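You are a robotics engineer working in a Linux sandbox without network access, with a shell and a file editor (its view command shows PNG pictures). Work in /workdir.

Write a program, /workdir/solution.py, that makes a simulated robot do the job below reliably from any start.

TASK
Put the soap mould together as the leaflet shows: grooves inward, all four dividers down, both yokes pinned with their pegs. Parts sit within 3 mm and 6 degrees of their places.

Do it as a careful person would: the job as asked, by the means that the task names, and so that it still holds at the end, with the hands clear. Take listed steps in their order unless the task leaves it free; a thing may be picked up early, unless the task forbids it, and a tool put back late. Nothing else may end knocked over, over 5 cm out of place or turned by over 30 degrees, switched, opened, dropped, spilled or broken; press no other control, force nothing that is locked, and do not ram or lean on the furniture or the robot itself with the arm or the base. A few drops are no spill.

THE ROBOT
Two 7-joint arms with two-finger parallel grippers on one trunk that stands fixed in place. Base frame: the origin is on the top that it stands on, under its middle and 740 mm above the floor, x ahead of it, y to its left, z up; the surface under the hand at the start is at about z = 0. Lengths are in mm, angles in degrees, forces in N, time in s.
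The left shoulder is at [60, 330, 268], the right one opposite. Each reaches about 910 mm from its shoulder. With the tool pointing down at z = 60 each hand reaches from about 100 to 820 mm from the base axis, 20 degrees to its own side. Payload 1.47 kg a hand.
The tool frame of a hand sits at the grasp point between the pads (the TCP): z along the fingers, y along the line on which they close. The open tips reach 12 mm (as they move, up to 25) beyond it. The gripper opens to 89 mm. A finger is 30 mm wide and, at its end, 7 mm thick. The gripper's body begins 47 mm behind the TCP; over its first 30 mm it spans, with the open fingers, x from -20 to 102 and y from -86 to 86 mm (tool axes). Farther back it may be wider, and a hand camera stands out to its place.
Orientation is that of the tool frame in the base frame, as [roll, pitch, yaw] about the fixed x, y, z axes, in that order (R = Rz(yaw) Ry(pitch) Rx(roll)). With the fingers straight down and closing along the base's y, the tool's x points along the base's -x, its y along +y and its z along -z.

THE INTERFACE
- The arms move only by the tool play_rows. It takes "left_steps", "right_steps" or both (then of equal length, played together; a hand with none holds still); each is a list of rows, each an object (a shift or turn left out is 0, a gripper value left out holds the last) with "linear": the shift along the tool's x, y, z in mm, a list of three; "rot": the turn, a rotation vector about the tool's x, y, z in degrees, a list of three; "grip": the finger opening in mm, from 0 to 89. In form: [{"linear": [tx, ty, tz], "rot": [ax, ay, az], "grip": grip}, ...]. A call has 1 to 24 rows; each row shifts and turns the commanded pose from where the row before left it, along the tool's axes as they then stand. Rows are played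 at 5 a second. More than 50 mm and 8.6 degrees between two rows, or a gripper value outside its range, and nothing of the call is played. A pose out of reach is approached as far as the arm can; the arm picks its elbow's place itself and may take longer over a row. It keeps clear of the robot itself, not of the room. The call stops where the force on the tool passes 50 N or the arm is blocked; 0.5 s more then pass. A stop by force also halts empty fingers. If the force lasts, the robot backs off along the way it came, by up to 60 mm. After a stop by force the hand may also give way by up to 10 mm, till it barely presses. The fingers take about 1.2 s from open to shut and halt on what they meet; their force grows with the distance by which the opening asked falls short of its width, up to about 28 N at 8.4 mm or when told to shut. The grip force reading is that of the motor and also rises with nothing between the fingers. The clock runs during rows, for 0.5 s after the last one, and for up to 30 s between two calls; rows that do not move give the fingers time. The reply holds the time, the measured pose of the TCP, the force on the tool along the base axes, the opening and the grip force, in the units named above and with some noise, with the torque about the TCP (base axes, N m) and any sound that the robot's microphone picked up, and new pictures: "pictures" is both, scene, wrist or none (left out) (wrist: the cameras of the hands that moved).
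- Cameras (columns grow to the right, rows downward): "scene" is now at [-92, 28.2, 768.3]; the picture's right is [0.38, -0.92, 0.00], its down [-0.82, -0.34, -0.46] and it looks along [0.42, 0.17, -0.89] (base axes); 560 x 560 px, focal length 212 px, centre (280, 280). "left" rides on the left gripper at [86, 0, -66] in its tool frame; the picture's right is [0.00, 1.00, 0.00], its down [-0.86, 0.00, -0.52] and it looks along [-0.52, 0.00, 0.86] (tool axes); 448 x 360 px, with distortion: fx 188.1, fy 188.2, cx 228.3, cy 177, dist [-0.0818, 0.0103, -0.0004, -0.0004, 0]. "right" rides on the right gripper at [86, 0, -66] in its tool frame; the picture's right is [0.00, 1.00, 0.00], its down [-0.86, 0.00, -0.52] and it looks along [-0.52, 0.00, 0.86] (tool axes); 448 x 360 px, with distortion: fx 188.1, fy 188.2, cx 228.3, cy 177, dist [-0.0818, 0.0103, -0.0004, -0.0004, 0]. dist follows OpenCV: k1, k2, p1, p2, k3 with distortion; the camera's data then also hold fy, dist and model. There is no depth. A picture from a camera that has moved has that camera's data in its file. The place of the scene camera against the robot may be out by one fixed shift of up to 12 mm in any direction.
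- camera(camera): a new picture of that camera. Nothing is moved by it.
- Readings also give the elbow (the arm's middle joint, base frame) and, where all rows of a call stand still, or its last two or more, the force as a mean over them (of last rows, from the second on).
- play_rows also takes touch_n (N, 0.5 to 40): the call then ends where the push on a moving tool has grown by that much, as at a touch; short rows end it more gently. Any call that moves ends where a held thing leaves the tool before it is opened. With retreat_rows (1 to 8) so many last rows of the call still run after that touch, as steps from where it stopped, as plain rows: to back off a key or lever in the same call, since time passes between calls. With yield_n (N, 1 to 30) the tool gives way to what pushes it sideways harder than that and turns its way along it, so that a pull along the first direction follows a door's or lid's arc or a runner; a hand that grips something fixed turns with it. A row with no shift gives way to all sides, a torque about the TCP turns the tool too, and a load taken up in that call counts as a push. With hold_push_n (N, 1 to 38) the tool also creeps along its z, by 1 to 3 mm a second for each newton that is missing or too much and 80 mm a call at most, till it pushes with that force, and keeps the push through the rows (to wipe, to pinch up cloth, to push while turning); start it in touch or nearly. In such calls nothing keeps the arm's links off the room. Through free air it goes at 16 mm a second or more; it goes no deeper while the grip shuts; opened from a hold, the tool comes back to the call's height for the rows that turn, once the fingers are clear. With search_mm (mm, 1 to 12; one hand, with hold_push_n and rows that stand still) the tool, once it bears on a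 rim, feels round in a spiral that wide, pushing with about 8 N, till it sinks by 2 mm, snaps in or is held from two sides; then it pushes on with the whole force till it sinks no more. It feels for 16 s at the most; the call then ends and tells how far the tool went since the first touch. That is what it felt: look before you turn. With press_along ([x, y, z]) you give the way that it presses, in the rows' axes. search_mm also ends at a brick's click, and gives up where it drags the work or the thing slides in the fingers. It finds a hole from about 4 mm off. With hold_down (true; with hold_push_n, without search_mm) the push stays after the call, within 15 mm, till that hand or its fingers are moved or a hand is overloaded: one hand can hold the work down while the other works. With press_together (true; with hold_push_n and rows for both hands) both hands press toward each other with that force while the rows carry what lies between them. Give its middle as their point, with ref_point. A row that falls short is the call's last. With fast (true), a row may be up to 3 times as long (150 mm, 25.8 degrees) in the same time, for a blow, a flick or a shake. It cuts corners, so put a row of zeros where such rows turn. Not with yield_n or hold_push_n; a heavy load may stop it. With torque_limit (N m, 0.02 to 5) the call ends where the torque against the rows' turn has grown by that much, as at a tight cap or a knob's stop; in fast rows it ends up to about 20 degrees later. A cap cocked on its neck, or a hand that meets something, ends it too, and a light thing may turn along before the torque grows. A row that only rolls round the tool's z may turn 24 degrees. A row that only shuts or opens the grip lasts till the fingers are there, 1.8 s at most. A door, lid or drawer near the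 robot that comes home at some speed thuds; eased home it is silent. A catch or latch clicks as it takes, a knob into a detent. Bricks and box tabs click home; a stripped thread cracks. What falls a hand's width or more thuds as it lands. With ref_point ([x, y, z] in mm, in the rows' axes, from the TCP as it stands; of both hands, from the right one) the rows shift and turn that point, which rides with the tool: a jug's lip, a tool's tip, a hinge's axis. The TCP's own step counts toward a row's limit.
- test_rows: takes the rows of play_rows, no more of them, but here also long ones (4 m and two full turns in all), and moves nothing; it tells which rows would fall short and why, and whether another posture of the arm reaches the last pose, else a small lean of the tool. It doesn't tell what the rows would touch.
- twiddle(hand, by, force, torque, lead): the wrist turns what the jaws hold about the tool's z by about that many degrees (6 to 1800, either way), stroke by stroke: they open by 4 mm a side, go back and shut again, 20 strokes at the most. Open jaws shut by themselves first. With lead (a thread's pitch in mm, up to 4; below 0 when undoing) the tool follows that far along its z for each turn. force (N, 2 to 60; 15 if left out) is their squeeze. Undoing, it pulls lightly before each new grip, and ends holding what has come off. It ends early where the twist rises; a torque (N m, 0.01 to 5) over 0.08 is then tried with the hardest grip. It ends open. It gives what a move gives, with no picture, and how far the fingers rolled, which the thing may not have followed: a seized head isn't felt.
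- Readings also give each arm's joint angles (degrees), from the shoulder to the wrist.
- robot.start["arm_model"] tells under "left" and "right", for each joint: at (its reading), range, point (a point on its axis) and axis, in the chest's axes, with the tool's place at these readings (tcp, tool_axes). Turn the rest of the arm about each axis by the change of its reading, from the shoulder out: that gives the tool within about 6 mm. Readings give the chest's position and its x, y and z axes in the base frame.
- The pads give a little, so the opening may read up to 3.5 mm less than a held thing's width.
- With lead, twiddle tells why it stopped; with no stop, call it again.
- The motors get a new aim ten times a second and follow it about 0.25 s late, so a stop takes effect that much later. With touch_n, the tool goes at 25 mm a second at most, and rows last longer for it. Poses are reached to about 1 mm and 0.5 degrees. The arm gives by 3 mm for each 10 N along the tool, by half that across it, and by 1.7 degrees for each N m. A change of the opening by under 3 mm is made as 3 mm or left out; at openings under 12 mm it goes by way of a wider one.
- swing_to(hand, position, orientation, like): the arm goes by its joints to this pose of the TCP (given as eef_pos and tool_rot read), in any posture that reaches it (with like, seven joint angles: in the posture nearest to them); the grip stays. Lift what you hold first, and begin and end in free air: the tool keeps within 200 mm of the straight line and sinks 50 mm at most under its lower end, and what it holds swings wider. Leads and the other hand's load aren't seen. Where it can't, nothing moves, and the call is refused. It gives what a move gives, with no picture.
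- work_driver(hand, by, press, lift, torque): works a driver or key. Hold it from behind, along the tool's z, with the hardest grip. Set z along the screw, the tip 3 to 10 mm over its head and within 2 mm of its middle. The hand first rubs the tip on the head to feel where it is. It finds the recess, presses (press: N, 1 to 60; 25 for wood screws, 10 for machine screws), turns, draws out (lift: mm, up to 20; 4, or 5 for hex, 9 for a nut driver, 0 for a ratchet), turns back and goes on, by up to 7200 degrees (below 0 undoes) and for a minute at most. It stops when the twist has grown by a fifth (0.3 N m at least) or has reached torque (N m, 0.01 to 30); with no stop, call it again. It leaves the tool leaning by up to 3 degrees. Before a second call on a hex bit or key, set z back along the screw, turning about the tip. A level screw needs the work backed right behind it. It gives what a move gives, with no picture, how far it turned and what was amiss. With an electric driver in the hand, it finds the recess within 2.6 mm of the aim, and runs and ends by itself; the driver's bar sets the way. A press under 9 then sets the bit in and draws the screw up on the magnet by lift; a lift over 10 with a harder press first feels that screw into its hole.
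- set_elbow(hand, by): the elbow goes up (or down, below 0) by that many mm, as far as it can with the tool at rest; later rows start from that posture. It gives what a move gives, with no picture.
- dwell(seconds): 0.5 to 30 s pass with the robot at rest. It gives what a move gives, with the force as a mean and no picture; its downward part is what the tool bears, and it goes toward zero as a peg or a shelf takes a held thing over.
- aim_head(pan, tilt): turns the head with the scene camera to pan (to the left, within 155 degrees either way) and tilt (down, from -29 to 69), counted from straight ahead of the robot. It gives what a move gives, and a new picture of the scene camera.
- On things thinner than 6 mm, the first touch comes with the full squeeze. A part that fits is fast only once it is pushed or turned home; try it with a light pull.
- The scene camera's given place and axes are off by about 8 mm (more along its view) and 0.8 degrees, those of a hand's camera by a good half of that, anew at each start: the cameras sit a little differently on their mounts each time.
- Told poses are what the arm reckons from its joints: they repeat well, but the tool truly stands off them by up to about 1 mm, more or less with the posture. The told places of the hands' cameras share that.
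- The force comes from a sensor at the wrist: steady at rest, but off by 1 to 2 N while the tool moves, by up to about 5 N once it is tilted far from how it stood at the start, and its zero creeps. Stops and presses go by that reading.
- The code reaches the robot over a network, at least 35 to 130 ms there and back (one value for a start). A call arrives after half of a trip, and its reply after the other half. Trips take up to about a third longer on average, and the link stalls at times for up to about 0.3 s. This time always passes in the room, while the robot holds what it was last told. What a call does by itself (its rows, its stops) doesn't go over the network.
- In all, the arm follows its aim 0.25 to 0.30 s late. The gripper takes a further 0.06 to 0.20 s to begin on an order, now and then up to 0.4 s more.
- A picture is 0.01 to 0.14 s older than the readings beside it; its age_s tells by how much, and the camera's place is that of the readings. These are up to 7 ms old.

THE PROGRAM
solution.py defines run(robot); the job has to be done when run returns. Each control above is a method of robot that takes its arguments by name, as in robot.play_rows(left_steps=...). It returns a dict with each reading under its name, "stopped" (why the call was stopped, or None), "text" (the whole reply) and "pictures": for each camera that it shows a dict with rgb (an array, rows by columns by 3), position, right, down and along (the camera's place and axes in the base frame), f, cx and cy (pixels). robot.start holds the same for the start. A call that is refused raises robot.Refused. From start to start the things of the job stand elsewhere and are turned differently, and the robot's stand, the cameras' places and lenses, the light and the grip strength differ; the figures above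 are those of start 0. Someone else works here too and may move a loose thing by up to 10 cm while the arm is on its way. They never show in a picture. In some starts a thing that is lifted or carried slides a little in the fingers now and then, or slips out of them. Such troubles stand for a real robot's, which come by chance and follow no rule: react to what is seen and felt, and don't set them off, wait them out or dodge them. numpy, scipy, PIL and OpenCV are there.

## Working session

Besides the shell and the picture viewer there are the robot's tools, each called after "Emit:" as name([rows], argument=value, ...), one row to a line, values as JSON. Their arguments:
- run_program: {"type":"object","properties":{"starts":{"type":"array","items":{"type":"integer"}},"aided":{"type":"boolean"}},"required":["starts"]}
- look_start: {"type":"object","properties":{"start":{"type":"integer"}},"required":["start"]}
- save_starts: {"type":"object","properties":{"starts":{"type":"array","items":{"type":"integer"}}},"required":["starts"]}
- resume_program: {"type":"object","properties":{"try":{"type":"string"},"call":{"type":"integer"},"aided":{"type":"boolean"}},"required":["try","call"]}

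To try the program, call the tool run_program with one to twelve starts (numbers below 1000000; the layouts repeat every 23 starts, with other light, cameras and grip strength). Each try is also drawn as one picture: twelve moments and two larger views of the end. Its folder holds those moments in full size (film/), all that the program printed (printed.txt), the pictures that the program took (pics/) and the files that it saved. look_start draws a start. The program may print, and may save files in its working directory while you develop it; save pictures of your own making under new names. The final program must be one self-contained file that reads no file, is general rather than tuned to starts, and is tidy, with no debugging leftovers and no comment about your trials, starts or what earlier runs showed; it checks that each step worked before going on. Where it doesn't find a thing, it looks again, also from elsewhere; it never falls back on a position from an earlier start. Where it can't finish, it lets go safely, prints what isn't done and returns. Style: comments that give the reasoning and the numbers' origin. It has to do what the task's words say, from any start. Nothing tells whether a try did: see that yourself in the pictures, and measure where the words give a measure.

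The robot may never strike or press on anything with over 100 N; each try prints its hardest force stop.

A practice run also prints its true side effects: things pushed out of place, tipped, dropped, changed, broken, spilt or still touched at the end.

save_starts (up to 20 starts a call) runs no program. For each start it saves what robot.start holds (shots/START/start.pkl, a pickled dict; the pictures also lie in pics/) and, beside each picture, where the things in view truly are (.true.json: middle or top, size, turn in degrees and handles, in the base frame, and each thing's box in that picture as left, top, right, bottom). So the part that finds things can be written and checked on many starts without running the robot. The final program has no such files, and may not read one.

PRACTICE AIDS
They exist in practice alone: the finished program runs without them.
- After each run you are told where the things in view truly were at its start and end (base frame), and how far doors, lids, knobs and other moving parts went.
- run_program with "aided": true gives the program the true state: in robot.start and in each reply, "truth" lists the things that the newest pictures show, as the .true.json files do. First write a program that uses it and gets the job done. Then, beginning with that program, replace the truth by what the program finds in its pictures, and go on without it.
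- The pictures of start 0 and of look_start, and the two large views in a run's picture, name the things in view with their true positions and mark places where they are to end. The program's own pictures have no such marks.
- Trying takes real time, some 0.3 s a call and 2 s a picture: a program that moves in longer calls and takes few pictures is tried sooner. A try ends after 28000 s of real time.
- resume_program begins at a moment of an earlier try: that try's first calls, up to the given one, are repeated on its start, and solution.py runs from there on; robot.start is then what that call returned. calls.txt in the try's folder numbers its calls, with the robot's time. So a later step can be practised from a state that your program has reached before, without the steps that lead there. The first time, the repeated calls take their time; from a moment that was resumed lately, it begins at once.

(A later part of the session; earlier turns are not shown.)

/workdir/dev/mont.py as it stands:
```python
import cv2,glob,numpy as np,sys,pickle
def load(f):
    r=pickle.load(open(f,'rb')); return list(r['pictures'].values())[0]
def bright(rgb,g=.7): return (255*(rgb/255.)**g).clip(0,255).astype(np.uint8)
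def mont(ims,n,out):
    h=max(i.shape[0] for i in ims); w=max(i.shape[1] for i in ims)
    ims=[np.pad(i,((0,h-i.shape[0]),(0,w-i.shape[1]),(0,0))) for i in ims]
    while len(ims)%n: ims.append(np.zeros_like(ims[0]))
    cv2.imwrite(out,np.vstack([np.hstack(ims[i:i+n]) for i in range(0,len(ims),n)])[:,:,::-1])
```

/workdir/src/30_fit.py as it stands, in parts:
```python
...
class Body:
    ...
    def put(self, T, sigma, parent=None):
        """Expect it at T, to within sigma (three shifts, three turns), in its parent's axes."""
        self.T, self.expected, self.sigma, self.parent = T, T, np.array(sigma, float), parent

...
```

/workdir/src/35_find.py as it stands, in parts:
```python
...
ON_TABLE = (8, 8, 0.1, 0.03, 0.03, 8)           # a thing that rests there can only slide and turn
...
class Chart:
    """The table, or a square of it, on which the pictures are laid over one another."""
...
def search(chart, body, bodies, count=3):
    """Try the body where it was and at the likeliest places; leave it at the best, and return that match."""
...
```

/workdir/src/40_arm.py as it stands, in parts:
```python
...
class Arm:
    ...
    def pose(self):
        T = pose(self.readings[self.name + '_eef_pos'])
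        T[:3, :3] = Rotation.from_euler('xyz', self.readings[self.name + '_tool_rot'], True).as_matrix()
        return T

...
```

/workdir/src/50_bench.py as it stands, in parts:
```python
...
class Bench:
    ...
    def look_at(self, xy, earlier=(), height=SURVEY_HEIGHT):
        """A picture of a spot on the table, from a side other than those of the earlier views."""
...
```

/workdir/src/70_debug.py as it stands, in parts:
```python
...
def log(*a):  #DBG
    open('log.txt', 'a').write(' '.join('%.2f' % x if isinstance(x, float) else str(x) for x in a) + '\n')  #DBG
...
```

```bash
cd /workdir; cat src/60_job.py src/70_debug.py; cat dev/build.sh dev/lg.sh dev/resume.sh; ls dev
```

```text
# ---------------------------------------------------------------- the job
SAGGING = (0.15, 0.3, 4, 0.3, 0.1, 0.3)         # if a held part gives way at all, it mostly just sinks
SWIVELLING = (4.1, 0.3, 4, 0.3, 4, 0.3)         # flat pads leave it free to slide and turn between them
JUST_SEEN = (0.6, 0.6, 0.1, 0.03, 0.03, 0.2)    # the arm's slack between two pictures
# The play that each kind of part has at its place on the base.
IN_MOULD = {SIDE: (0.4, 0.4, 0.1, 0.3, 0.05, 0.15), END: (0.6, 0.8, 0.2, 0.2, 0.5, 0.8),
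            DIVIDER: (0.6, 0.8, 0.2, 0.2, 0.5, 0.8), YOKE: (1, 0.6, 0.2, 0.2, 0.3, 0.8),
            PEG: (1, 1, 0.3, 1, 1, 0.1)}

# For each kind of part: the width that the fingers take, how far down its top they reach,
# and how far above its seat it first meets the mould.
WIDTH = {SIDE: 16, END: 18, DIVIDER: 5, YOKE: 20, PEG: 18}
REACH = {SIDE: 26, END: 24, DIVIDER: 24, YOKE: 12.5, PEG: 17}
ENTRY = {SIDE: BASE_TOP - POCKET_FLOOR, END: RIM - BASE_TOP, DIVIDER: RIM - BASE_TOP, YOKE: YOKE_LEGS, PEG: PEG_SHANK}
OFF_CENTRE = {SIDE: (0, -39, 39, -78, 78), END: (0, -22, 22), YOKE: (0, -33, 33)}
SPARE = 18              # mm more than the part's width, for the open fingers

# The leaflet's steps, each with its places on the base.
STEPS = [(SIDE, [pose((0, POCKET_Y, POCKET_FLOOR)), pose((0, -POCKET_Y, POCKET_FLOOR), (0, 0, 180))]),
         (END, [pose((x, 0, BASE_TOP), (0, 0, 90)) for x in END_X]),
         (DIVIDER, [pose((x, 0, BASE_TOP), (0, 0, 90)) for x in DIVIDER_X]),
         (YOKE, [pose((x, 0, RIM - YOKE_LEGS), (0, 0, 90)) for x in END_X]),
         (PEG, [pose((x, 0, RIM - YOKE_LEGS), (0, 0, 90)) for x in END_X])]


def twins(shape):
    """The turns that leave a part looking the same."""
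    return [spin(z=a) for a in range(0, 360, {SIDE: 360, PEG: 15}.get(shape, 180))]


def grasps(part):
    """Ways to take a part across its thickness, each as a cost and a tool pose in the part's frame.

    Beside an arm's foot the hand has no room over the part's middle: it may then take it nearer
    an end, and lean in the part's plane.
    """
    shape, found = part.shape, []
    for heading, lean, along in itertools.product(
            range(0, 360, 15 if shape is PEG else 180), (0, -15, 15, -30, 30), OFF_CENTRE.get(shape, (0,))):
        # The finger's lowest corner goes equally deep at any lean, and nearer the middle as it leans.
        corner = np.copysign(15, lean)
        T = (pose((along, 0, shape.size[2] - REACH[shape]), (0, 0, heading)) @ shift(-corner * (1 - abs(lean) / 45))
             @ spin(y=180 - lean) @ shift(-corner, 0, -tip_reach(WIDTH[shape])))
        camera = apply(T, (104, 0, -47))
        if box_distance(camera[None], shape.hull)[0] > 10:
            found.append(((lean / 12) ** 2 + (12 * along / shape.size[0]) ** 2 / 2, T))
    return sorted(found, key=lambda f: f[0])


def way_in(shape, end, face):
    """A part's way into the mould, as poses about its seat, with one lower corner leading.

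    A pocket has less play than the arm has scatter. So a side's corner dips in well clear of the
    walls and is drawn against the long one and then the short one, which nudges the loose base into
    line. Block and divider enter one groove and lean on that side a little till the other end is in.
    """
    # The corner's way in from the end wall, in from the long wall and down from the rim; pitch; roll.
    if shape is SIDE:
        stages = [(3, 1.2, -3, 3, 7), (3, 1.2, 2.5, 3, 7), (3, -1.1, 2.7, 3, 7), (3, -0.4, 7, 3, 0),
                  (-2, -0.2, 7, 3, 0), (-1.9, -0.2, 7.5, 1, 0), (-1.7, -0.2, 7.5, 0, 0)]
    elif shape in (END, DIVIDER):
        stages = [(2, 0, -4, 6, 0), (2, 0, 4, 6, 0), (-2, 0, 4.5, 6, 0), (-2, 0, 6, 0, 0), (0, 0, 9, 0, 0)]
    else:
        stages = [(0, 0, -4, 0, 0), (0, 0, 6, 0, 0)]
    corner = shape.bounds[1] * (end, face, 0)
    return [pose(corner + (-end * x, -face * y, ENTRY[shape] - depth)) @ spin(y=end * pitch)
            @ spin(x=-face * roll) @ shift(*-corner) for x, y, depth, pitch, roll in stages]


def apart(shape, A, B):
    """How far a part's ends lie apart between two poses of it."""
    points = corners(shape.bounds) * ((0, 0, 1) if shape is PEG else 1)
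    return norm(apply(A, points) - apply(B, points)).max()


class Job(Bench):
    def __init__(self, robot):
        super().__init__(robot)
        self.base = Body(BASE, shift(-999), ON_TABLE)
        self.left = {shape: list(places) for shape, places in STEPS}

    def loose(self, shape):
        return [b for b in self.bodies if b.shape is shape and b.root is not self.base]

    def mounted(self, shape):
        return [b for b in self.bodies if b.shape is shape and b.root is self.base]

    def survey(self):
        """Find the table's extent and every part, and calibrate the hand cameras on them."""
        views = self.first_views()
        self.room = Room(views)
        self.choose_berths()
        for arm in self.arms:
            # Look out toward the table's end on this side, and back from near the arm's foot.
            end = self.room.high[1] if arm.side > 0 else self.room.low[1]
            for xy in ((330, arm.side * 170), (250, arm.side * max(abs(end) - 220, 380))):
                views += self.look_at(xy, views)
        self.room = Room(views)
        holder = Body(HOLDER, shift(-999), ON_TABLE)
        dividers = [Body(DIVIDER, pose((x, 0, HOLDER_FLOOR), (0, 0, 90)), IN_HOLDER, holder) for x in HOLDER_X]
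        # The big things come first: they calibrate the cameras, and hide look-alikes of the small ones.
        for things in ([self.base, holder], [Body(s, shift(-999), ON_TABLE) for s in (SIDE, SIDE, YOKE, YOKE)],
                       [Body(s, shift(-999), ON_TABLE) for s in (END, END, PEG, PEG)]):
            for body in things:
                self.bodies += family(body, dividers)
                self.find(body, views)
            fit(views, self.bodies, reaches=(3, 2, 2), calibrate=True)
        self.room = Room(views, self.bodies)
        self.choose_berths()
        log('room', self.room.low, self.room.high, [(a.camera.error, a.camera.spread) for a in self.arms])  #DBG

    def seat(self, shape, place):
        """A place on the base, corrected for where the parts under it truly sit."""
        if shape is SIDE:
            return place
        top = lambda body, x=0: apply(body.T, (x, 0, body.shape.size[2]))[:2]
        hole = lambda kind: min(map(top, self.mounted(kind)), key=lambda xy: norm(xy - place[:2, 3]))
        a, b = (top(side, place[0, 3] * np.sign(side.T[0, 0])) for side in self.mounted(SIDE))
        middle, skew = (a + b) / 2, np.degrees(np.arctan((a[0] - b[0]) / (b[1] - a[1])))
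        if shape is YOKE:
            middle[0], skew = hole(END)[0], 0
        elif shape is PEG:
            middle, skew = (hole(END) + hole(YOKE)) / 2, 0
        return pose((*middle, place[2, 3]), (0, 0, 90 + skew))

    def plan(self, shape):
        """The least awkward choice of part, arm, grasp and place; None if no arm can do both ends."""
        opening, known = WIDTH[shape] + SPARE, {}

        def strain(arm, T, without, above):
            key = arm, without, (np.round(T, 2) + 0.0).tobytes()
            if key not in known:
                known[key] = self.strain(arm, T, opening, without, above)
            return known[key]

        best = np.inf, None
        held = [(arm.load, arm) for arm in self.arms if arm.load]
        for part, arm in held or itertools.product(self.loose(shape), self.arms):
            for cost, grasp in [(0, inv(part.in_hand))] if held else grasps(part):
                if cost < best[0] and not held:
                    cost += strain(arm, part.world() @ grasp, part, HOVER)
                for place, twin in itertools.product(self.left[shape], twins(shape)) if cost < best[0] else ():
                    total = cost + strain(arm, self.base.T @ place @ twin @ grasp, None, ENTRY[shape] + 30)
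                    best = min(best, (total, (part, arm, grasp, place, twin)), key=lambda b: b[0])
        log('plan', shape.name, best[0], best[1] and (best[1][1].name, best[1][0].T[:2, 3], best[1][3][:2, 3], 'grasp', best[1][2][[0, 2], [3, 0]]))  #DBG
        return best[1]

    def check(self, arm, body):
        """Fit a body anew in a picture from where the hand is; if it has been moved, find it and say so."""
        view, was = arm.look(), body.T
        match = search(Chart([view], self.room, was[:2, 3], 130 + body.shape.size[0] / 2), body, self.resting, 1)
        log('check', body.shape.name, match, offset(body.T, was))  #DBG
        if match < MATCH:
            body.put(was, ON_TABLE)
            self.find(body, [], was[:2, 3], 260)
            raise Trouble(f'the {body.shape.name} was not where it had been')
        if norm(apply(body.T, body.shape.bounds.mean(0)) - apply(was, body.shape.bounds.mean(0))) > 12:
            raise Trouble(f'the {body.shape.name} has been moved')
        # A look-alike turn of it may have matched best; keep the frame that the plan was made in.
        if body.shape is not HOLDER and not (body is self.base and self.mounted(SIDE)):
            turns = [spin(z=a) for a in range(0, 360, 1 if body.shape is PEG else 180)] if body.shape is not SIDE else [np.eye(4)]
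            body.put(min((body.T @ t for t in turns), key=lambda T: norm(offset(T, was)[3:])), ON_TABLE)
        if norm(offset(body.T, was)[3:]) > 10:
            raise Trouble(f'the {body.shape.name} has been turned')
        return view

    def take(self, arm, part, grasp, later):
        shape = part.shape
        self.travel(arm, shift(z=HOVER) @ part.world() @ grasp, [part.world() @ grasp, later])
        arm.grip(WIDTH[shape] + SPARE)
        view = self.check(arm, part.root)
        fit([view], family(part.root, self.resting), self.resting, (2, 2))
        goal = view.as_told(part.world() @ grasp)
        arm.move(shift(z=HOVER - 25) @ goal)
        stopped = arm.move(goal, 5, touch_n=5)
        if stopped:
            log('take', shape.name, stopped, offset(arm.pose, goal))  #DBG
            arm.lift(HOVER, 15)
            raise Trouble(f'the fingers met something on the way down to the {shape.name}')
        arm.grip(0)
        log('grip', arm.opening, arm.force)  #DBG
        if not -4.5 < arm.opening - WIDTH[shape] < 2:
            arm.grip(WIDTH[shape] + SPARE)
            arm.lift(HOVER, 15)
            raise Trouble(f'the fingers missed the {shape.name}')
        # The pads draw the part into their plane; within that it stays as the hand found it.
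        x, _, z, _, pitch, _ = offset(grasp @ inv(arm.pose) @ goal @ inv(grasp), np.eye(4))
        part.put(pose((x, 0, z), (0, pitch, 0)), SAGGING, inv(grasp))
        arm.load = part
        # Slowly at first: a divider has to come out of its slot without taking the holder along.
        stopped = arm.lift(24, 4) or arm.lift(HOVER - 24, 15)
        if stopped:
            raise Trouble(f'lifting the {shape.name} was stopped: {stopped}')

    def regard(self, view, part):
        """Fit the held part. Seen edge-on, a turn looks much like a shift, so either has to show clearly."""
        scenery, was = self.resting + [part], part.expected
        part.put(part.T, SWIVELLING, part.parent)
        free, T = track([view], part, [part], scenery), part.T
        part.put(was, SAGGING, part.parent)
        match = track([view], part, [part], scenery)
        log('  regard', match, free, offset(part.T, was), offset(T, was)[[0, 2, 4]])  #DBG
        if free > match + 0.2:
            part.put(T, SAGGING, part.parent)
        return max(match, free)

    def sight(self, arm, sigma):
        """Fit both the held part and the mould in one picture, so that the camera's errors cancel."""
        part, view = arm.load, arm.look()
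        mould, scenery = family(self.base, self.resting), self.resting + [part]
        self.regard(view, part)
        self.base.put(self.base.T, sigma)
        match = track([view], self.base, mould, scenery, [0] if sigma is ON_TABLE else [])
        traces = fit([view], mould + [part], scenery, (2, 2))
        log('  base', match, offset(self.base.T, self.base.expected)[[0, 1, 5]], 'slack', view.slack[2], keep(view, traces))  #DBG
        if sigma is ON_TABLE and match < MATCH:
            raise Trouble('the mould is not where it was')
        return view

    def insert(self, arm, place, twin):
        part = arm.load
        shape, entry = part.shape, ENTRY[part.shape]
        seat = lambda: self.base.T @ self.seat(shape, place) @ twin
        over = lambda height, T=np.eye(4): shift(z=height) @ seat() @ T @ inv(part.in_hand)
        # From higher up the whole base shows, which a side held right over it hides.
        self.travel(arm, over(100), [over(0)])
        view = self.sight(arm, ON_TABLE)
        arm.move(view.as_told(over(entry + 12)), 15)
        view = self.sight(arm, JUST_SEEN)
        # The end nearer the fingers leads; the part leans to where the hand has most room.
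        along = inv(part.in_hand)[0, 3]
        ways = [[view.as_told(over(0, T)) for T in way_in(shape, end, face)]
                for end in (1, -1) for face in (1, -1) if end * along > -10]
        way = min(ways, key=lambda w: self.strain(arm, w[1], WIDTH[shape], above=5))
        arm.move(way[0], 3)
        stopped = arm.follow(way[1:], 1, 1, touch_n=10 if shape is SIDE else 5)
        down = lambda height: shift(z=view.as_told(over(height))[2, 3] - arm.aim[2, 3]) @ arm.aim
        log('  in', stopped and stopped[:20], arm.force, offset(inv(seat()) @ arm.pose @ part.in_hand, inv(seat()) @ view.as_told(over(0)) @ part.in_hand))  #DBG
        if not stopped and entry > 20:
            stopped = arm.move(down(4), 3, touch_n=8)
        stopped = stopped or arm.move(down(-4), 1, touch_n=5)
        height = arm.pose[2, 3] - view.as_told(over(0))[2, 3]
        log('  down', stopped and stopped[:20], arm.force, height)  #DBG
        if height > 3:
            arm.lift(entry + 10 - height, 3)
            raise Trouble(f'the {shape.name} did not go down')
        arm.grip(WIDTH[shape] + 12)
        part.put(self.seat(shape, place) @ twin, IN_MOULD[shape], self.base)
        arm.load = None
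        self.left[shape] = [p for p in self.left[shape] if p is not place]
        arm.lift(50, 10)
        view = arm.look()
        self.base.put(self.base.T, ON_TABLE)
        track([view], self.base, family(self.base, self.resting), self.resting, [0])
        traces = fit([view], family(self.base, self.resting), self.resting, (3, 2, 2))
        log('  placed', agreement([e for e in traces if e.body is part]), part.T[:3, 3], offset(part.T, part.expected)[3:], keep(view, traces))  #DBG

    def assemble(self):
        if not restore(self):  #DBG
          self.survey()
        for shape, places in STEPS:
            for _ in range(len(places) + 4):
                if not self.left[shape]:
                    break
                save(self)  #DBG
                try:
                    choice = self.plan(shape)
                    if not choice:
                        return
                    part, arm, grasp, place, twin = choice
                    if not arm.load:
                        self.take(arm, part, grasp, self.base.T @ place @ twin @ grasp)
                    self.insert(arm, place, twin)
                except Trouble as trouble:
                    print(trouble)
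                    log('TROUBLE', trouble)  #DBG
                    if any(a.load and a.opening < 2 for a in self.arms):
                        save(self)  #DBG
                        xy = arm.pose[:2, 3]; arm.note(arm.robot.dwell(seconds=2)); arm.load = None; views = []  #DBG
                        for _ in range(4): views += self.look_at(xy, views, 240)  #DBG
                        return
            if self.left[shape]:
                return


def run(robot):
    try:  #DBG
        Job(robot).assemble()
    finally:  #DBG
        dump()  #DBG


import pickle, time  #DBG
np.set_printoptions(precision=2, suppress=True, linewidth=200)  #DBG
KEPT = []  #DBG
def log(*a):  #DBG
    open('log.txt', 'a').write(' '.join('%.2f' % x if isinstance(x, float) else str(x) for x in a) + '\n')  #DBG
def keep(view, traces):  #DBG
    im = cv2.resize((255 * (view.rgb / 255.) ** .7).astype(np.uint8), None, fx=2, fy=2, interpolation=cv2.INTER_CUBIC)  #DBG
    for e in traces:  #DBG
        r, q = e.residual()  #DBG
        for p, sp, rr, w in zip(view.pixels(q), e.span, r, e.weight):  #DBG
            c = (0, 200, 255) if w < .1 else (0, 255, 0) if abs(rr) < .7 else (255, 0, 0)  #DBG
            a, b = (((p + k * sp + .5) * 2 - .5) * 16 for k in (-.12, .12))  #DBG
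            cv2.line(im, tuple(a.astype(int).tolist()), tuple(b.astype(int).tolist()), c, 1, cv2.LINE_AA, 4)  #DBG
    KEPT.append(0)  #DBG
    cv2.imwrite('k%03d.jpg' % len(KEPT), im[:, :, ::-1]); return 'k%03d' % len(KEPT)  #DBG
LOOKS = []  #DBG
_look = Arm.look  #DBG
def look(self):  #DBG
    r = self.robot.camera(camera=self.name); p = r['pictures'][self.name]  #DBG
    LOOKS.append((p, self.name, self.opening, self.camera.error.copy(), self.camera.table_hue.copy(), r.get('truth'), self.readings['time']))  #DBG
    return View(p, self.camera, self.name, self.opening)  #DBG
Arm.look = look  #DBG
def dump():  #DBG
    pickle.dump(LOOKS, open('looks.pkl', 'wb'))  #DBG
RESUME = None  #DBG
def _ids(job):  #DBG
    d = {k: v for k, v in globals().items() if isinstance(v, (Shape, type))}  #DBG
    d.update(robot=job.arms[0].robot, ON_TABLE=ON_TABLE)  #DBG
    return d  #DBG
def save(job):  #DBG
    ids = {id(v): k for k, v in _ids(job).items()}  #DBG
    t = job.arms[0].readings['time']  #DBG
    for k in ('pictures', 'truth'): job.arms[0].readings.pop(k, None)  #DBG
    with open('s%06.1f.pkl' % t, 'wb') as f:  #DBG
        p = pickle.Pickler(f); p.persistent_id = lambda o: ids.get(id(o)); p.dump(job.__dict__)  #DBG
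    log('@%.1f' % t)  #DBG
def restore(job):  #DBG
    if not RESUME: return False  #DBG
    start = dict(job.arms[0].readings)  #DBG
    p = pickle.Unpickler(open(RESUME, 'rb')); p.persistent_load = _ids(job).get; job.__dict__.update(p.load())  #DBG
    job.arms[0].readings.update(start)  #DBG
    return True  #DBG
#!/bin/bash
cd /workdir; cat src/*.py "$@" > solution.py; python dev/lint.py
#!/bin/bash
# compact log
sed -e 's/array(//g; s/np.float64(//g; s/stopped in row/row/; s/  */ /g; s/\[ /[/g' /workdir/runs/$1/log.txt
#!/bin/bash
# resume.sh run time : build a solution that resumes at a saved state; prints the call number
cd /workdir; cat src/*.py > solution.py
f=$(printf "/workdir/runs/%s/s%06.1f.pkl" $1 $2); echo "RESUME = '$f'" >> solution.py
[ -n "$3" ] && cat $3 >> solution.py
awk -v t=$2 '$2+0<=t+0.25{c=$0} END{print c}' runs/$1/calls.txt; ls $f
python dev/lint.py
a.png
b.png
ba0.pkl
ba0.py
ba1.py
build.sh
c.png
cam0.py
col.py
det.py
env.py
fing.py
k.py
kk.py
lay.py
lay0.png
lay1.png
lg.sh
lib0.py
lint.py
log.txt
mont.py
plan.py
resume.sh
t_div.py
t_div2.py
t_pos.py
t_self.py
t_survey.py
t_track.py
v1.py
```

```bash
cd /workdir; ls runs | tr '\n' ' '; echo; dev/lg.sh 017_start11 | tail -20; echo; dev/lg.sh 017_start13 | tail -40; cat dev/plan.py dev/env.py dev/lay.py dev/kk.py
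```

```text
002_start1 004_start1 005_start1 006_start1 007_start12 007_start17 008_start0 008_start1 008_start10 008_start2 008_start20 008_start3 008_start4 008_start5 008_start6 008_start7 008_start8 008_start9 009_start0 010_start0 011_start3 011_start8 012_start3 013_start3 013_start8 014_start3 015_start1 015_start5 015_start8 016_start11 016_start13 016_start14 016_start15 016_start16 016_start18 016_start19 016_start21 016_start22 017_start11 017_start13 
 regard 0.43 0.68 [-0.05 -0.27 -0.06 -0.42 0.22 0.23] [-6.24 0.08 0.19]
 base 0.87 [0.79 1.55 -0.09] slack -0.25 k004
 regard 0.64 0.79 [-0.07 0.07 -0.03 0.17 -0.01 0.14] [-0.09 -0.03 0. ]
 base 0.57 [0.01 -0.03 0. ] slack 0.11 k005
 in None [0.3 0.3 -1. ] [-1.87 -0.57 1.26 0.1 -0.22 0.17]
 down row 5 (le [0.5 0.1 0. ] -0.01
 placed 0.91 [0.42 -45.6 11.02] [-0. -0.01 -0.09] k006
@165.5
plan end block 1.35 ('left', [115.17, 107.1 ]), [104.2, 0. ]), 'grasp', [0., -0.]))
check end block 0.84 [-0.17 -0.63 -0.15 0. -0. -0.09]
grip 18.00 [0.2 0.4 1. ]
 regard 0.55 0.72 [0.07 0.04 0.29 0.34 0.07 0.27] [0.05 0.38 0.27]
 base 0.88 [-0.12 -0.45 0.04] slack 0.07 k007
 regard 0.58 0.75 [0.05 0.08 0.32 0.36 0.05 0.15] [0.02 0.37 0.23]
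 base 0.57 [-0.03 -0.04 0.02] slack 0.10 k008
 in None [0.5 0.2 -0.4] [-0.23 -0.31 48.69 0.04 -0.11 -0.05]
 down row 8 (le [0.2 0.1 0.6] 0.39
 placed 0.94 [104.6 -0.31 20.01] [-0. 0.26 -0. ] k009
@202.1
plan end block inf None

 in None [-0.2 0.2 -1.3] [-1.09 0.24 0.76 0.04 -0.21 0.19]
 down row 4 (le [-0.2 0.4 0.7] 0.36
 placed 0.95 [-0.43 -45.24 11.05] [-0.15 -0.02 -0.08] k003
@126.0
plan grooved side 1.31 ('right', [120.83, -80.72]), [0. , 45.5]), 'grasp', [-0., -0.]))
check grooved side 0.76 [0.28 -0.85 0.05 -0.01 -0. 0.04]
grip 15.90 [0. -0.1 0.1]
 regard 0.69 0.80 [-0.15 0.28 -2.44 -0.26 -0.26 -0.09] [0.53 -1.94 -0.95]
 base 0.80 [-1.67 -1.71 -0.19] slack 0.10 k004
 regard 0.72 0.86 [-0.26 0.28 -2.16 -0.21 -0.21 -0.17] [0.02 -1.85 -0.54]
 base 0.65 [-0.23 0.11 0.09] slack 0.51 k005
 in None [-1.2 0. -1. ] [1.42 0.05 1.3 0.18 0.3 -0.14]
 down row 6 (ri [-0.7 0.6 -0.3] -0.41
 placed 0.95 [0.35 45.88 11.04] [-0.03 -0.01 0.03] k006
@174.7
plan end block 1.17 ('left', [138.19, 558.89]), [104.2, 0. ]), 'grasp', [-0., -0.]))
check end block 0.80 [0.65 0.03 0.02 -0. -0. 179.89]
grip 18.00 [-0.3 -0.6 0.1]
 regard 0.50 0.51 [-0.06 0.72 -6.75 -0.19 -0.12 -0.52] [-3.89 6.53 -3.37]
 base 0.84 [2.72 0.42 0.06] slack -0.29 k007
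 regard 0.54 0.69 [-0.04 0.8 -6.74 -0.28 -0.11 -0.36] [0.46 -6.53 -0.69]
 base 0.57 [-0.14 0.19 0.02] slack -0.24 k008
 in row 10 (l [-0.5 -0.2 -1.1] [-1.69 -0.18 58.19 -0.05 6.15 -0.05]
 down row 10 (l [-0.5 -0.2 -1.1] 57.79
TROUBLE the end block did not go down
@210.6
plan end block 0.43 ('left', [0.02, 0.8 ]), [104.2, 0. ]), 'grasp', [0.23, 0. ]))
 regard 0.39 0.57 [-0.08 0.68 -7. -0.63 -0.08 0.06] [0.49 -6.14 -1.21]
 base 0.84 [-1.81 0.17 0.12] slack -0.46 k009
 regard 0.36 0.59 [-0.17 0.65 -6.8 -0.65 -0.14 -0.04] [1.09 -6.11 -1.6 ]
 base 0.59 [-0.01 0.24 -0.05] slack -0.29 k010
 in None [-0.4 -0.3 -0.7] [-0.49 0.34 48.67 -0. -0.11 -0.02]
 down row 6 (le [-0.5 -0.2 0.8] 1.97
 placed 0.86 [104.11 -0.17 20.06] [-0.02 -0.1 -0.38] k011
@236.1
plan end block 8.95 ('left', [193.46, 410.46]), [-104.2, 0. ]), 'grasp', [-4.42, -0.5 ]))
check end block 0.70 [0.97 -0.4 -0.01 -0. -0. -0.44]
grip 18.00 [0.7 -1.3 0.1]
TROUBLE lifting the end block was stopped: row 1 (left hand): the held thing left the tool; the commanded pose is now the measured one
@252.5
exec(open("env.py").read())
import lay
class R: pass
def one(d):
    global log
    s=int(d.split('start')[1]);r=R();r.start=pickle.load(open(f'../shots/{s}/start.pkl','rb'))
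    V,tr,cams=survey_of(d)
    for h in cams: first_calibration([v for v in V if v.hand==h])
    j=Job(r);j.bodies=true_bodies(tr);j.base=[b for b in j.bodies if b.shape is BASE][0]
    j.room=Room(V,j.bodies);j.choose_berths();out=[];t=time.time()
    log=lambda *a:out.append('%s %.1f'%(a[1][:3],a[2]) if a[0]=='plan' else '\n  '+' '.join(map(str,a))+'\n')
    def put(arm,T): arm.aim=T;arm.readings[arm.name+'_joint angles']=arm.posture(T)
    def go(arm,way,goal=None):
        put(arm,arm.chain(way[-1])[0] if goal is None else goal)
        if len(way)>2: out.append(' detour of %d'%len(way))
    Arm.go=go
    for a in j.arms: put(a,a.chain(a.berths[0])[0])
    for sh,pl in STEPS:
        while j.loose(sh):
            c=j.plan(sh)
            if not c:
                out.append(str([b.T[:2,3] for b in j.loose(sh)]));j.bodies=[b for b in j.bodies if b not in j.loose(sh)];break
            part,arm,grasp,place,twin=c;out[-1]+=arm.name[0]
            end=j.base.T@place@twin@grasp
            try:
                j.travel(arm,shift(z=HOVER)@part.world()@grasp,[part.world()@grasp,end])
                part.put(np.eye(4),SAGGING,inv(grasp));arm.load=part;arm.readings[arm.name+'_gripper_width']=WIDTH[sh]
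                j.travel(arm,shift(z=100)@end,[end])
            except Trouble as e: out.append('!'+str(e))
            put(arm,shift(z=50)@end)
            arm.load=None;part.put(place@twin,IN_MOULD[sh],j.base);j.left[sh]=[p for p in j.left[sh] if p is not place]
    print(s,[round(a.berths[0][0]) for a in j.arms],' '.join(o for o in out if len(o)>10 or 'inf' in o or float(o[4:-1])>6),'%.0fs'%(time.time()-t),flush=True)
from multiprocessing import Pool
cv2.setNumThreads(0)
Pool(2).map(one,sorted(glob.glob('../runs/00[78]_start*')))
import glob,pickle,time,sys,os
for f in sorted(glob.glob('/workdir/src/*.py')): exec(compile(open(f).read(),f,'exec'))
from mont import bright,mont,load
np.set_printoptions(precision=2,suppress=True,linewidth=160)
SH={'mould base':BASE,'grooved side':SIDE,'end block':END,'blue yoke':YOKE,'divider':DIVIDER,'divider holder':HOLDER,'locking peg':PEG}
def true_bodies(truth):
    B=[]
    for t in truth:
        if t['name'] in SH and not t['tilt']:
            y=t['yaw']+(90 if t['name'] in('end block','blue yoke','divider') else 0)
            B.append(Body(SH[t['name']],pose(t['centre'][:2]+[t['foot_top_z'][0]],(0,0,y)),(.5,.5,.05,.02,.02,.5)))
    return B
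def draw(view,traces,s=3):
    im=cv2.resize(bright(view.rgb),None,fx=s,fy=s,interpolation=cv2.INTER_CUBIC)
    for e in traces:
        if e.view is not view: continue
        r,q=e.residual();uv=view.pixels(q)
        for p,sp,rr,w in zip(uv,e.span,r,e.weight):
            c=(0,255,0) if abs(rr)<.7 else (255,0,0)
            if w<.1:c=(0,200,255)
            a=((p-sp*.15+.5)*s-.5)*16;b=((p+sp*.15+.5)*s-.5)*16
            cv2.line(im,tuple(a.astype(int).tolist()),tuple(b.astype(int).tolist()),c,1,cv2.LINE_AA,4)
    return im
def survey_of(d):
    log,tr=pickle.load(open(d+'/survey.pkl','rb'))
    cams={h:Camera() for h in('left','right')}
    return [View(p,cams[c],c) for c,p in log if c!='scene'],tr,cams
import json,pickle,sys,cv2,numpy as np
def things(s):
    seen={}
    for c in ['scene','left','right']:
        for t in json.load(open(f'/workdir/shots/{s}/pics/000_{c}.true.json'))['things']:
            seen[(t['name'],tuple(t['centre']))]=t
    return list(seen.values())
if __name__=='__main__':
  col={'mould base':(0,0,200),'grooved side':(0,140,255),'end block':(0,160,0),'blue yoke':(255,0,0),'locking peg':(200,0,200),'divider':(0,0,0),'divider holder':(120,120,120),'leaflet':(0,200,200),'soap pot':(200,200,0)}
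  ims=[]
  for s in range(24):
    im=np.full((300,520,3),255,np.uint8)
    P=lambda x,y:(int(260-y*.29),int(250-x*.29))
    for t in things(s):
        a=np.radians(t['yaw']);R=np.array([[np.cos(a),-np.sin(a)],[np.sin(a),np.cos(a)]])
        pts=[P(*(R@np.array([i*t['size'][0]/2,j*t['size'][1]/2])+t['centre'][:2])) for i,j in((1,1),(1,-1),(-1,-1),(-1,1))]
        cv2.polylines(im,[np.array(pts)],True,col[t['name']],1)
        if t['name'] in('grooved side','mould base'):
            cv2.line(im,P(*t['centre'][:2]),P(*(R@np.array([0,40])+t['centre'][:2])),col[t['name']],1)
    for y in(330,-330): cv2.circle(im,P(60,y),18,(0,0,0),1)
    cv2.circle(im,P(0,0),4,(0,0,0),1)
    cv2.putText(im,str(s),(5,20),0,.7,(0,0,0),2)
    cv2.rectangle(im,(0,0),(519,299),(0,0,0))
    ims.append(im)
  for k in range(2):
    cv2.imwrite(f'/workdir/dev/lay{k}.png',np.vstack([np.hstack(ims[k*12+i*3:k*12+i*3+3]) for i in range(4)]))
import sys,cv2
from mont import mont
# kk.py cols x0,y0,x1,y1 run:k ...
n=int(sys.argv[1]);x0,y0,x1,y1=map(int,sys.argv[2].split(','))
mont([cv2.imread('../runs/%s/k%03d.jpg'%(a.split(':')[0],int(a.split(':')[1])))[y0:y1,x0:x1,::-1] for a in sys.argv[3:]],n,'a.png')
```

View /workdir/start0/pics/000_scene.png

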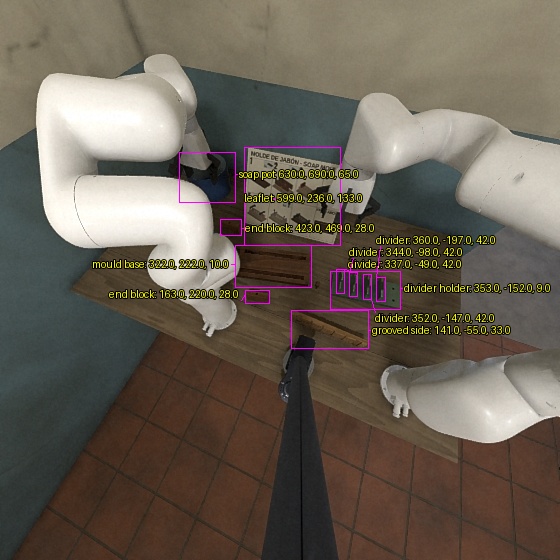

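View /workdir/dev/lay0.png

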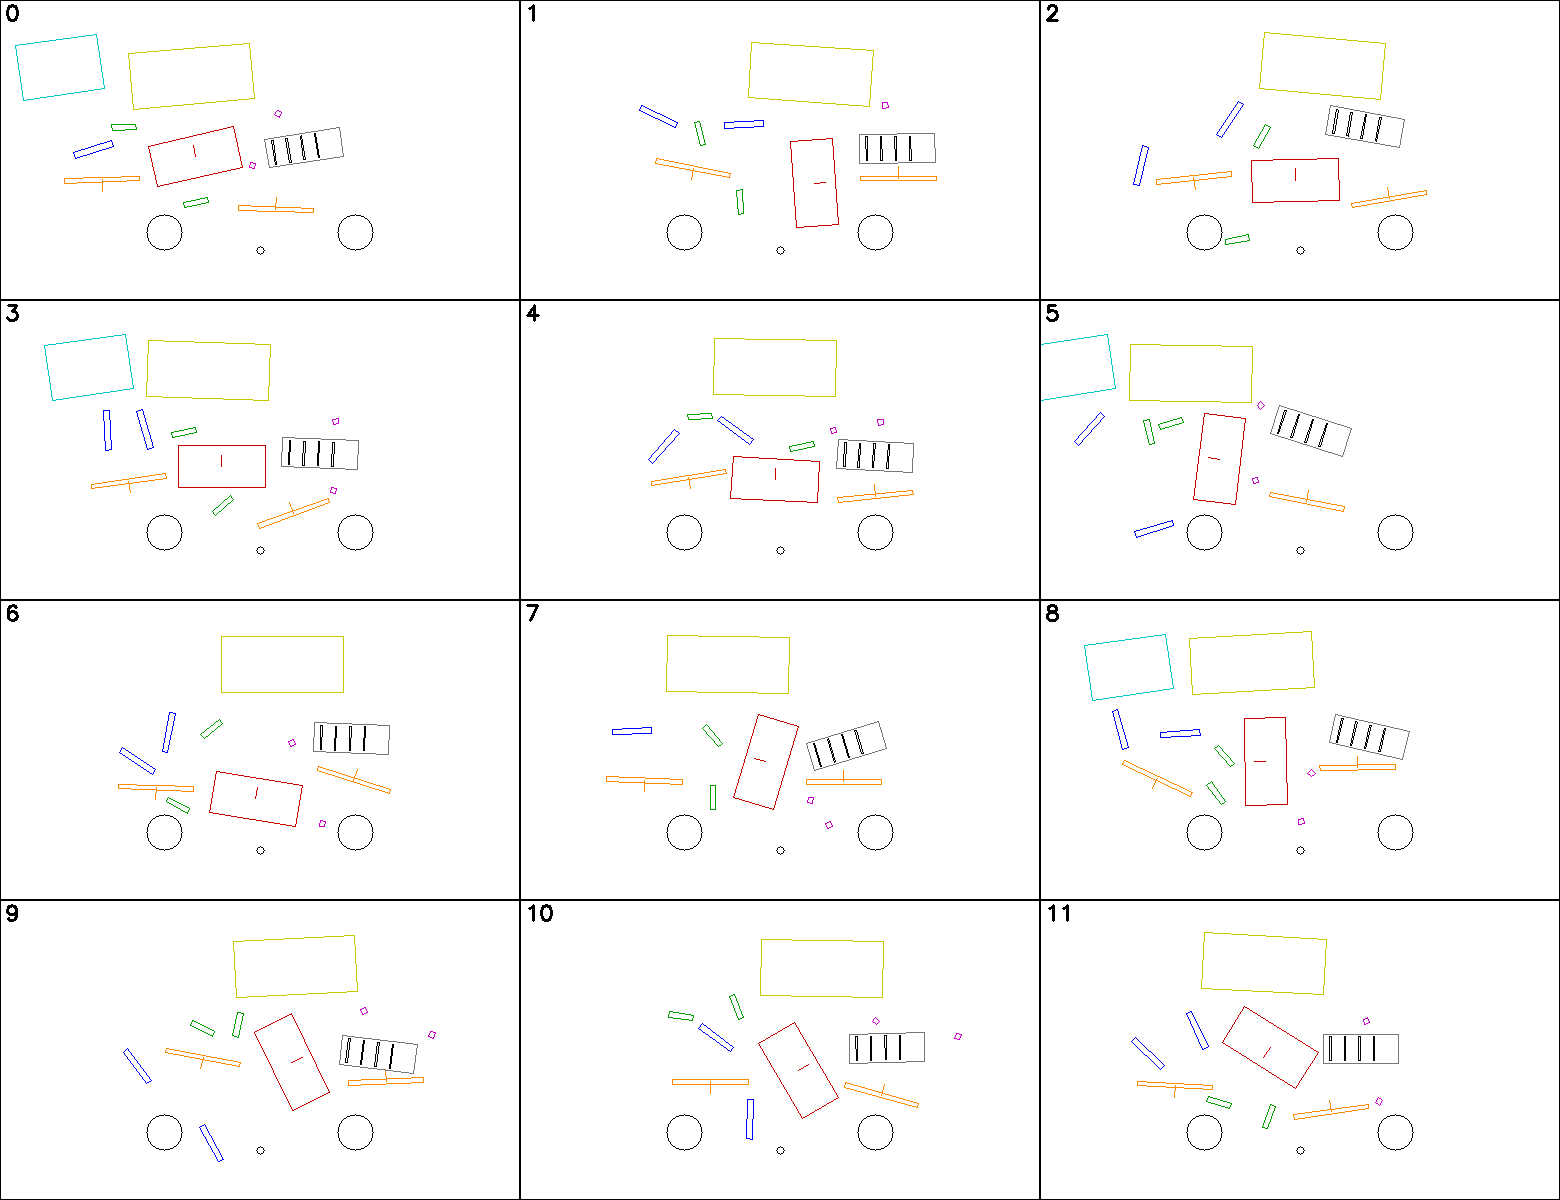

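View /workdir/dev/lay1.png

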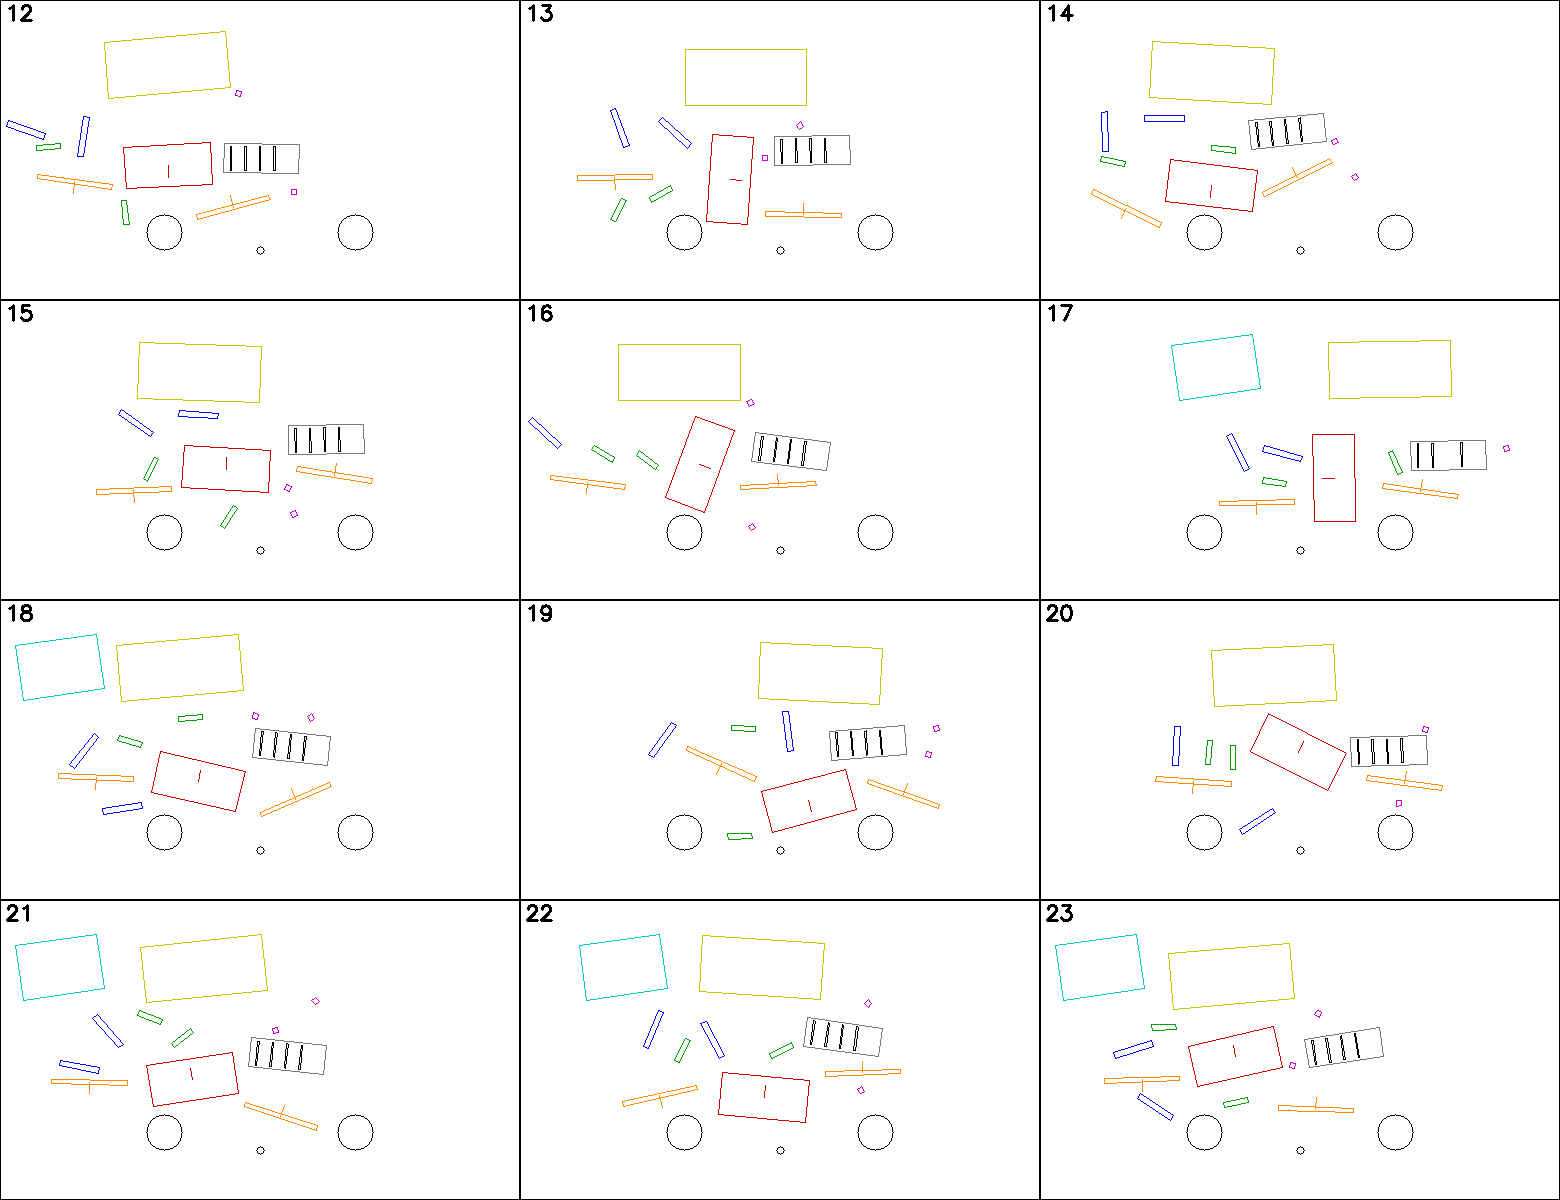

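```bash
cd /workdir; python - <<'E'
p='src/60_job.py';s=open(p).read()
s=s.replace("""                        for _ in range(4): views += self.look_at(xy, views, 240)  #DBG
                        return
""","""                        log('SLIP at', arm.pose[:3, 3]); part.put(pose((*xy, 0)), ON_TABLE)  #DBG
                        for _ in range(4): views += self.look_at(xy, views, 240)  #DBG
                        m = search(Chart(views, self.room, xy, 200), part, self.resting); log('refound', m, part.T[:3, 3])  #DBG
                        if m < 0.55 or abs(part.T[2, 2] - 1) > .1: return  #DBG
""")
open(p,'w').write(s)
E
dev/build.sh
```

```text
BAD {('args of norm', 67), ('args of seat', 1347), ('args of over', 1355), ('args of seat', 1361)}
unused: ['_look', 'project', 'time']
```

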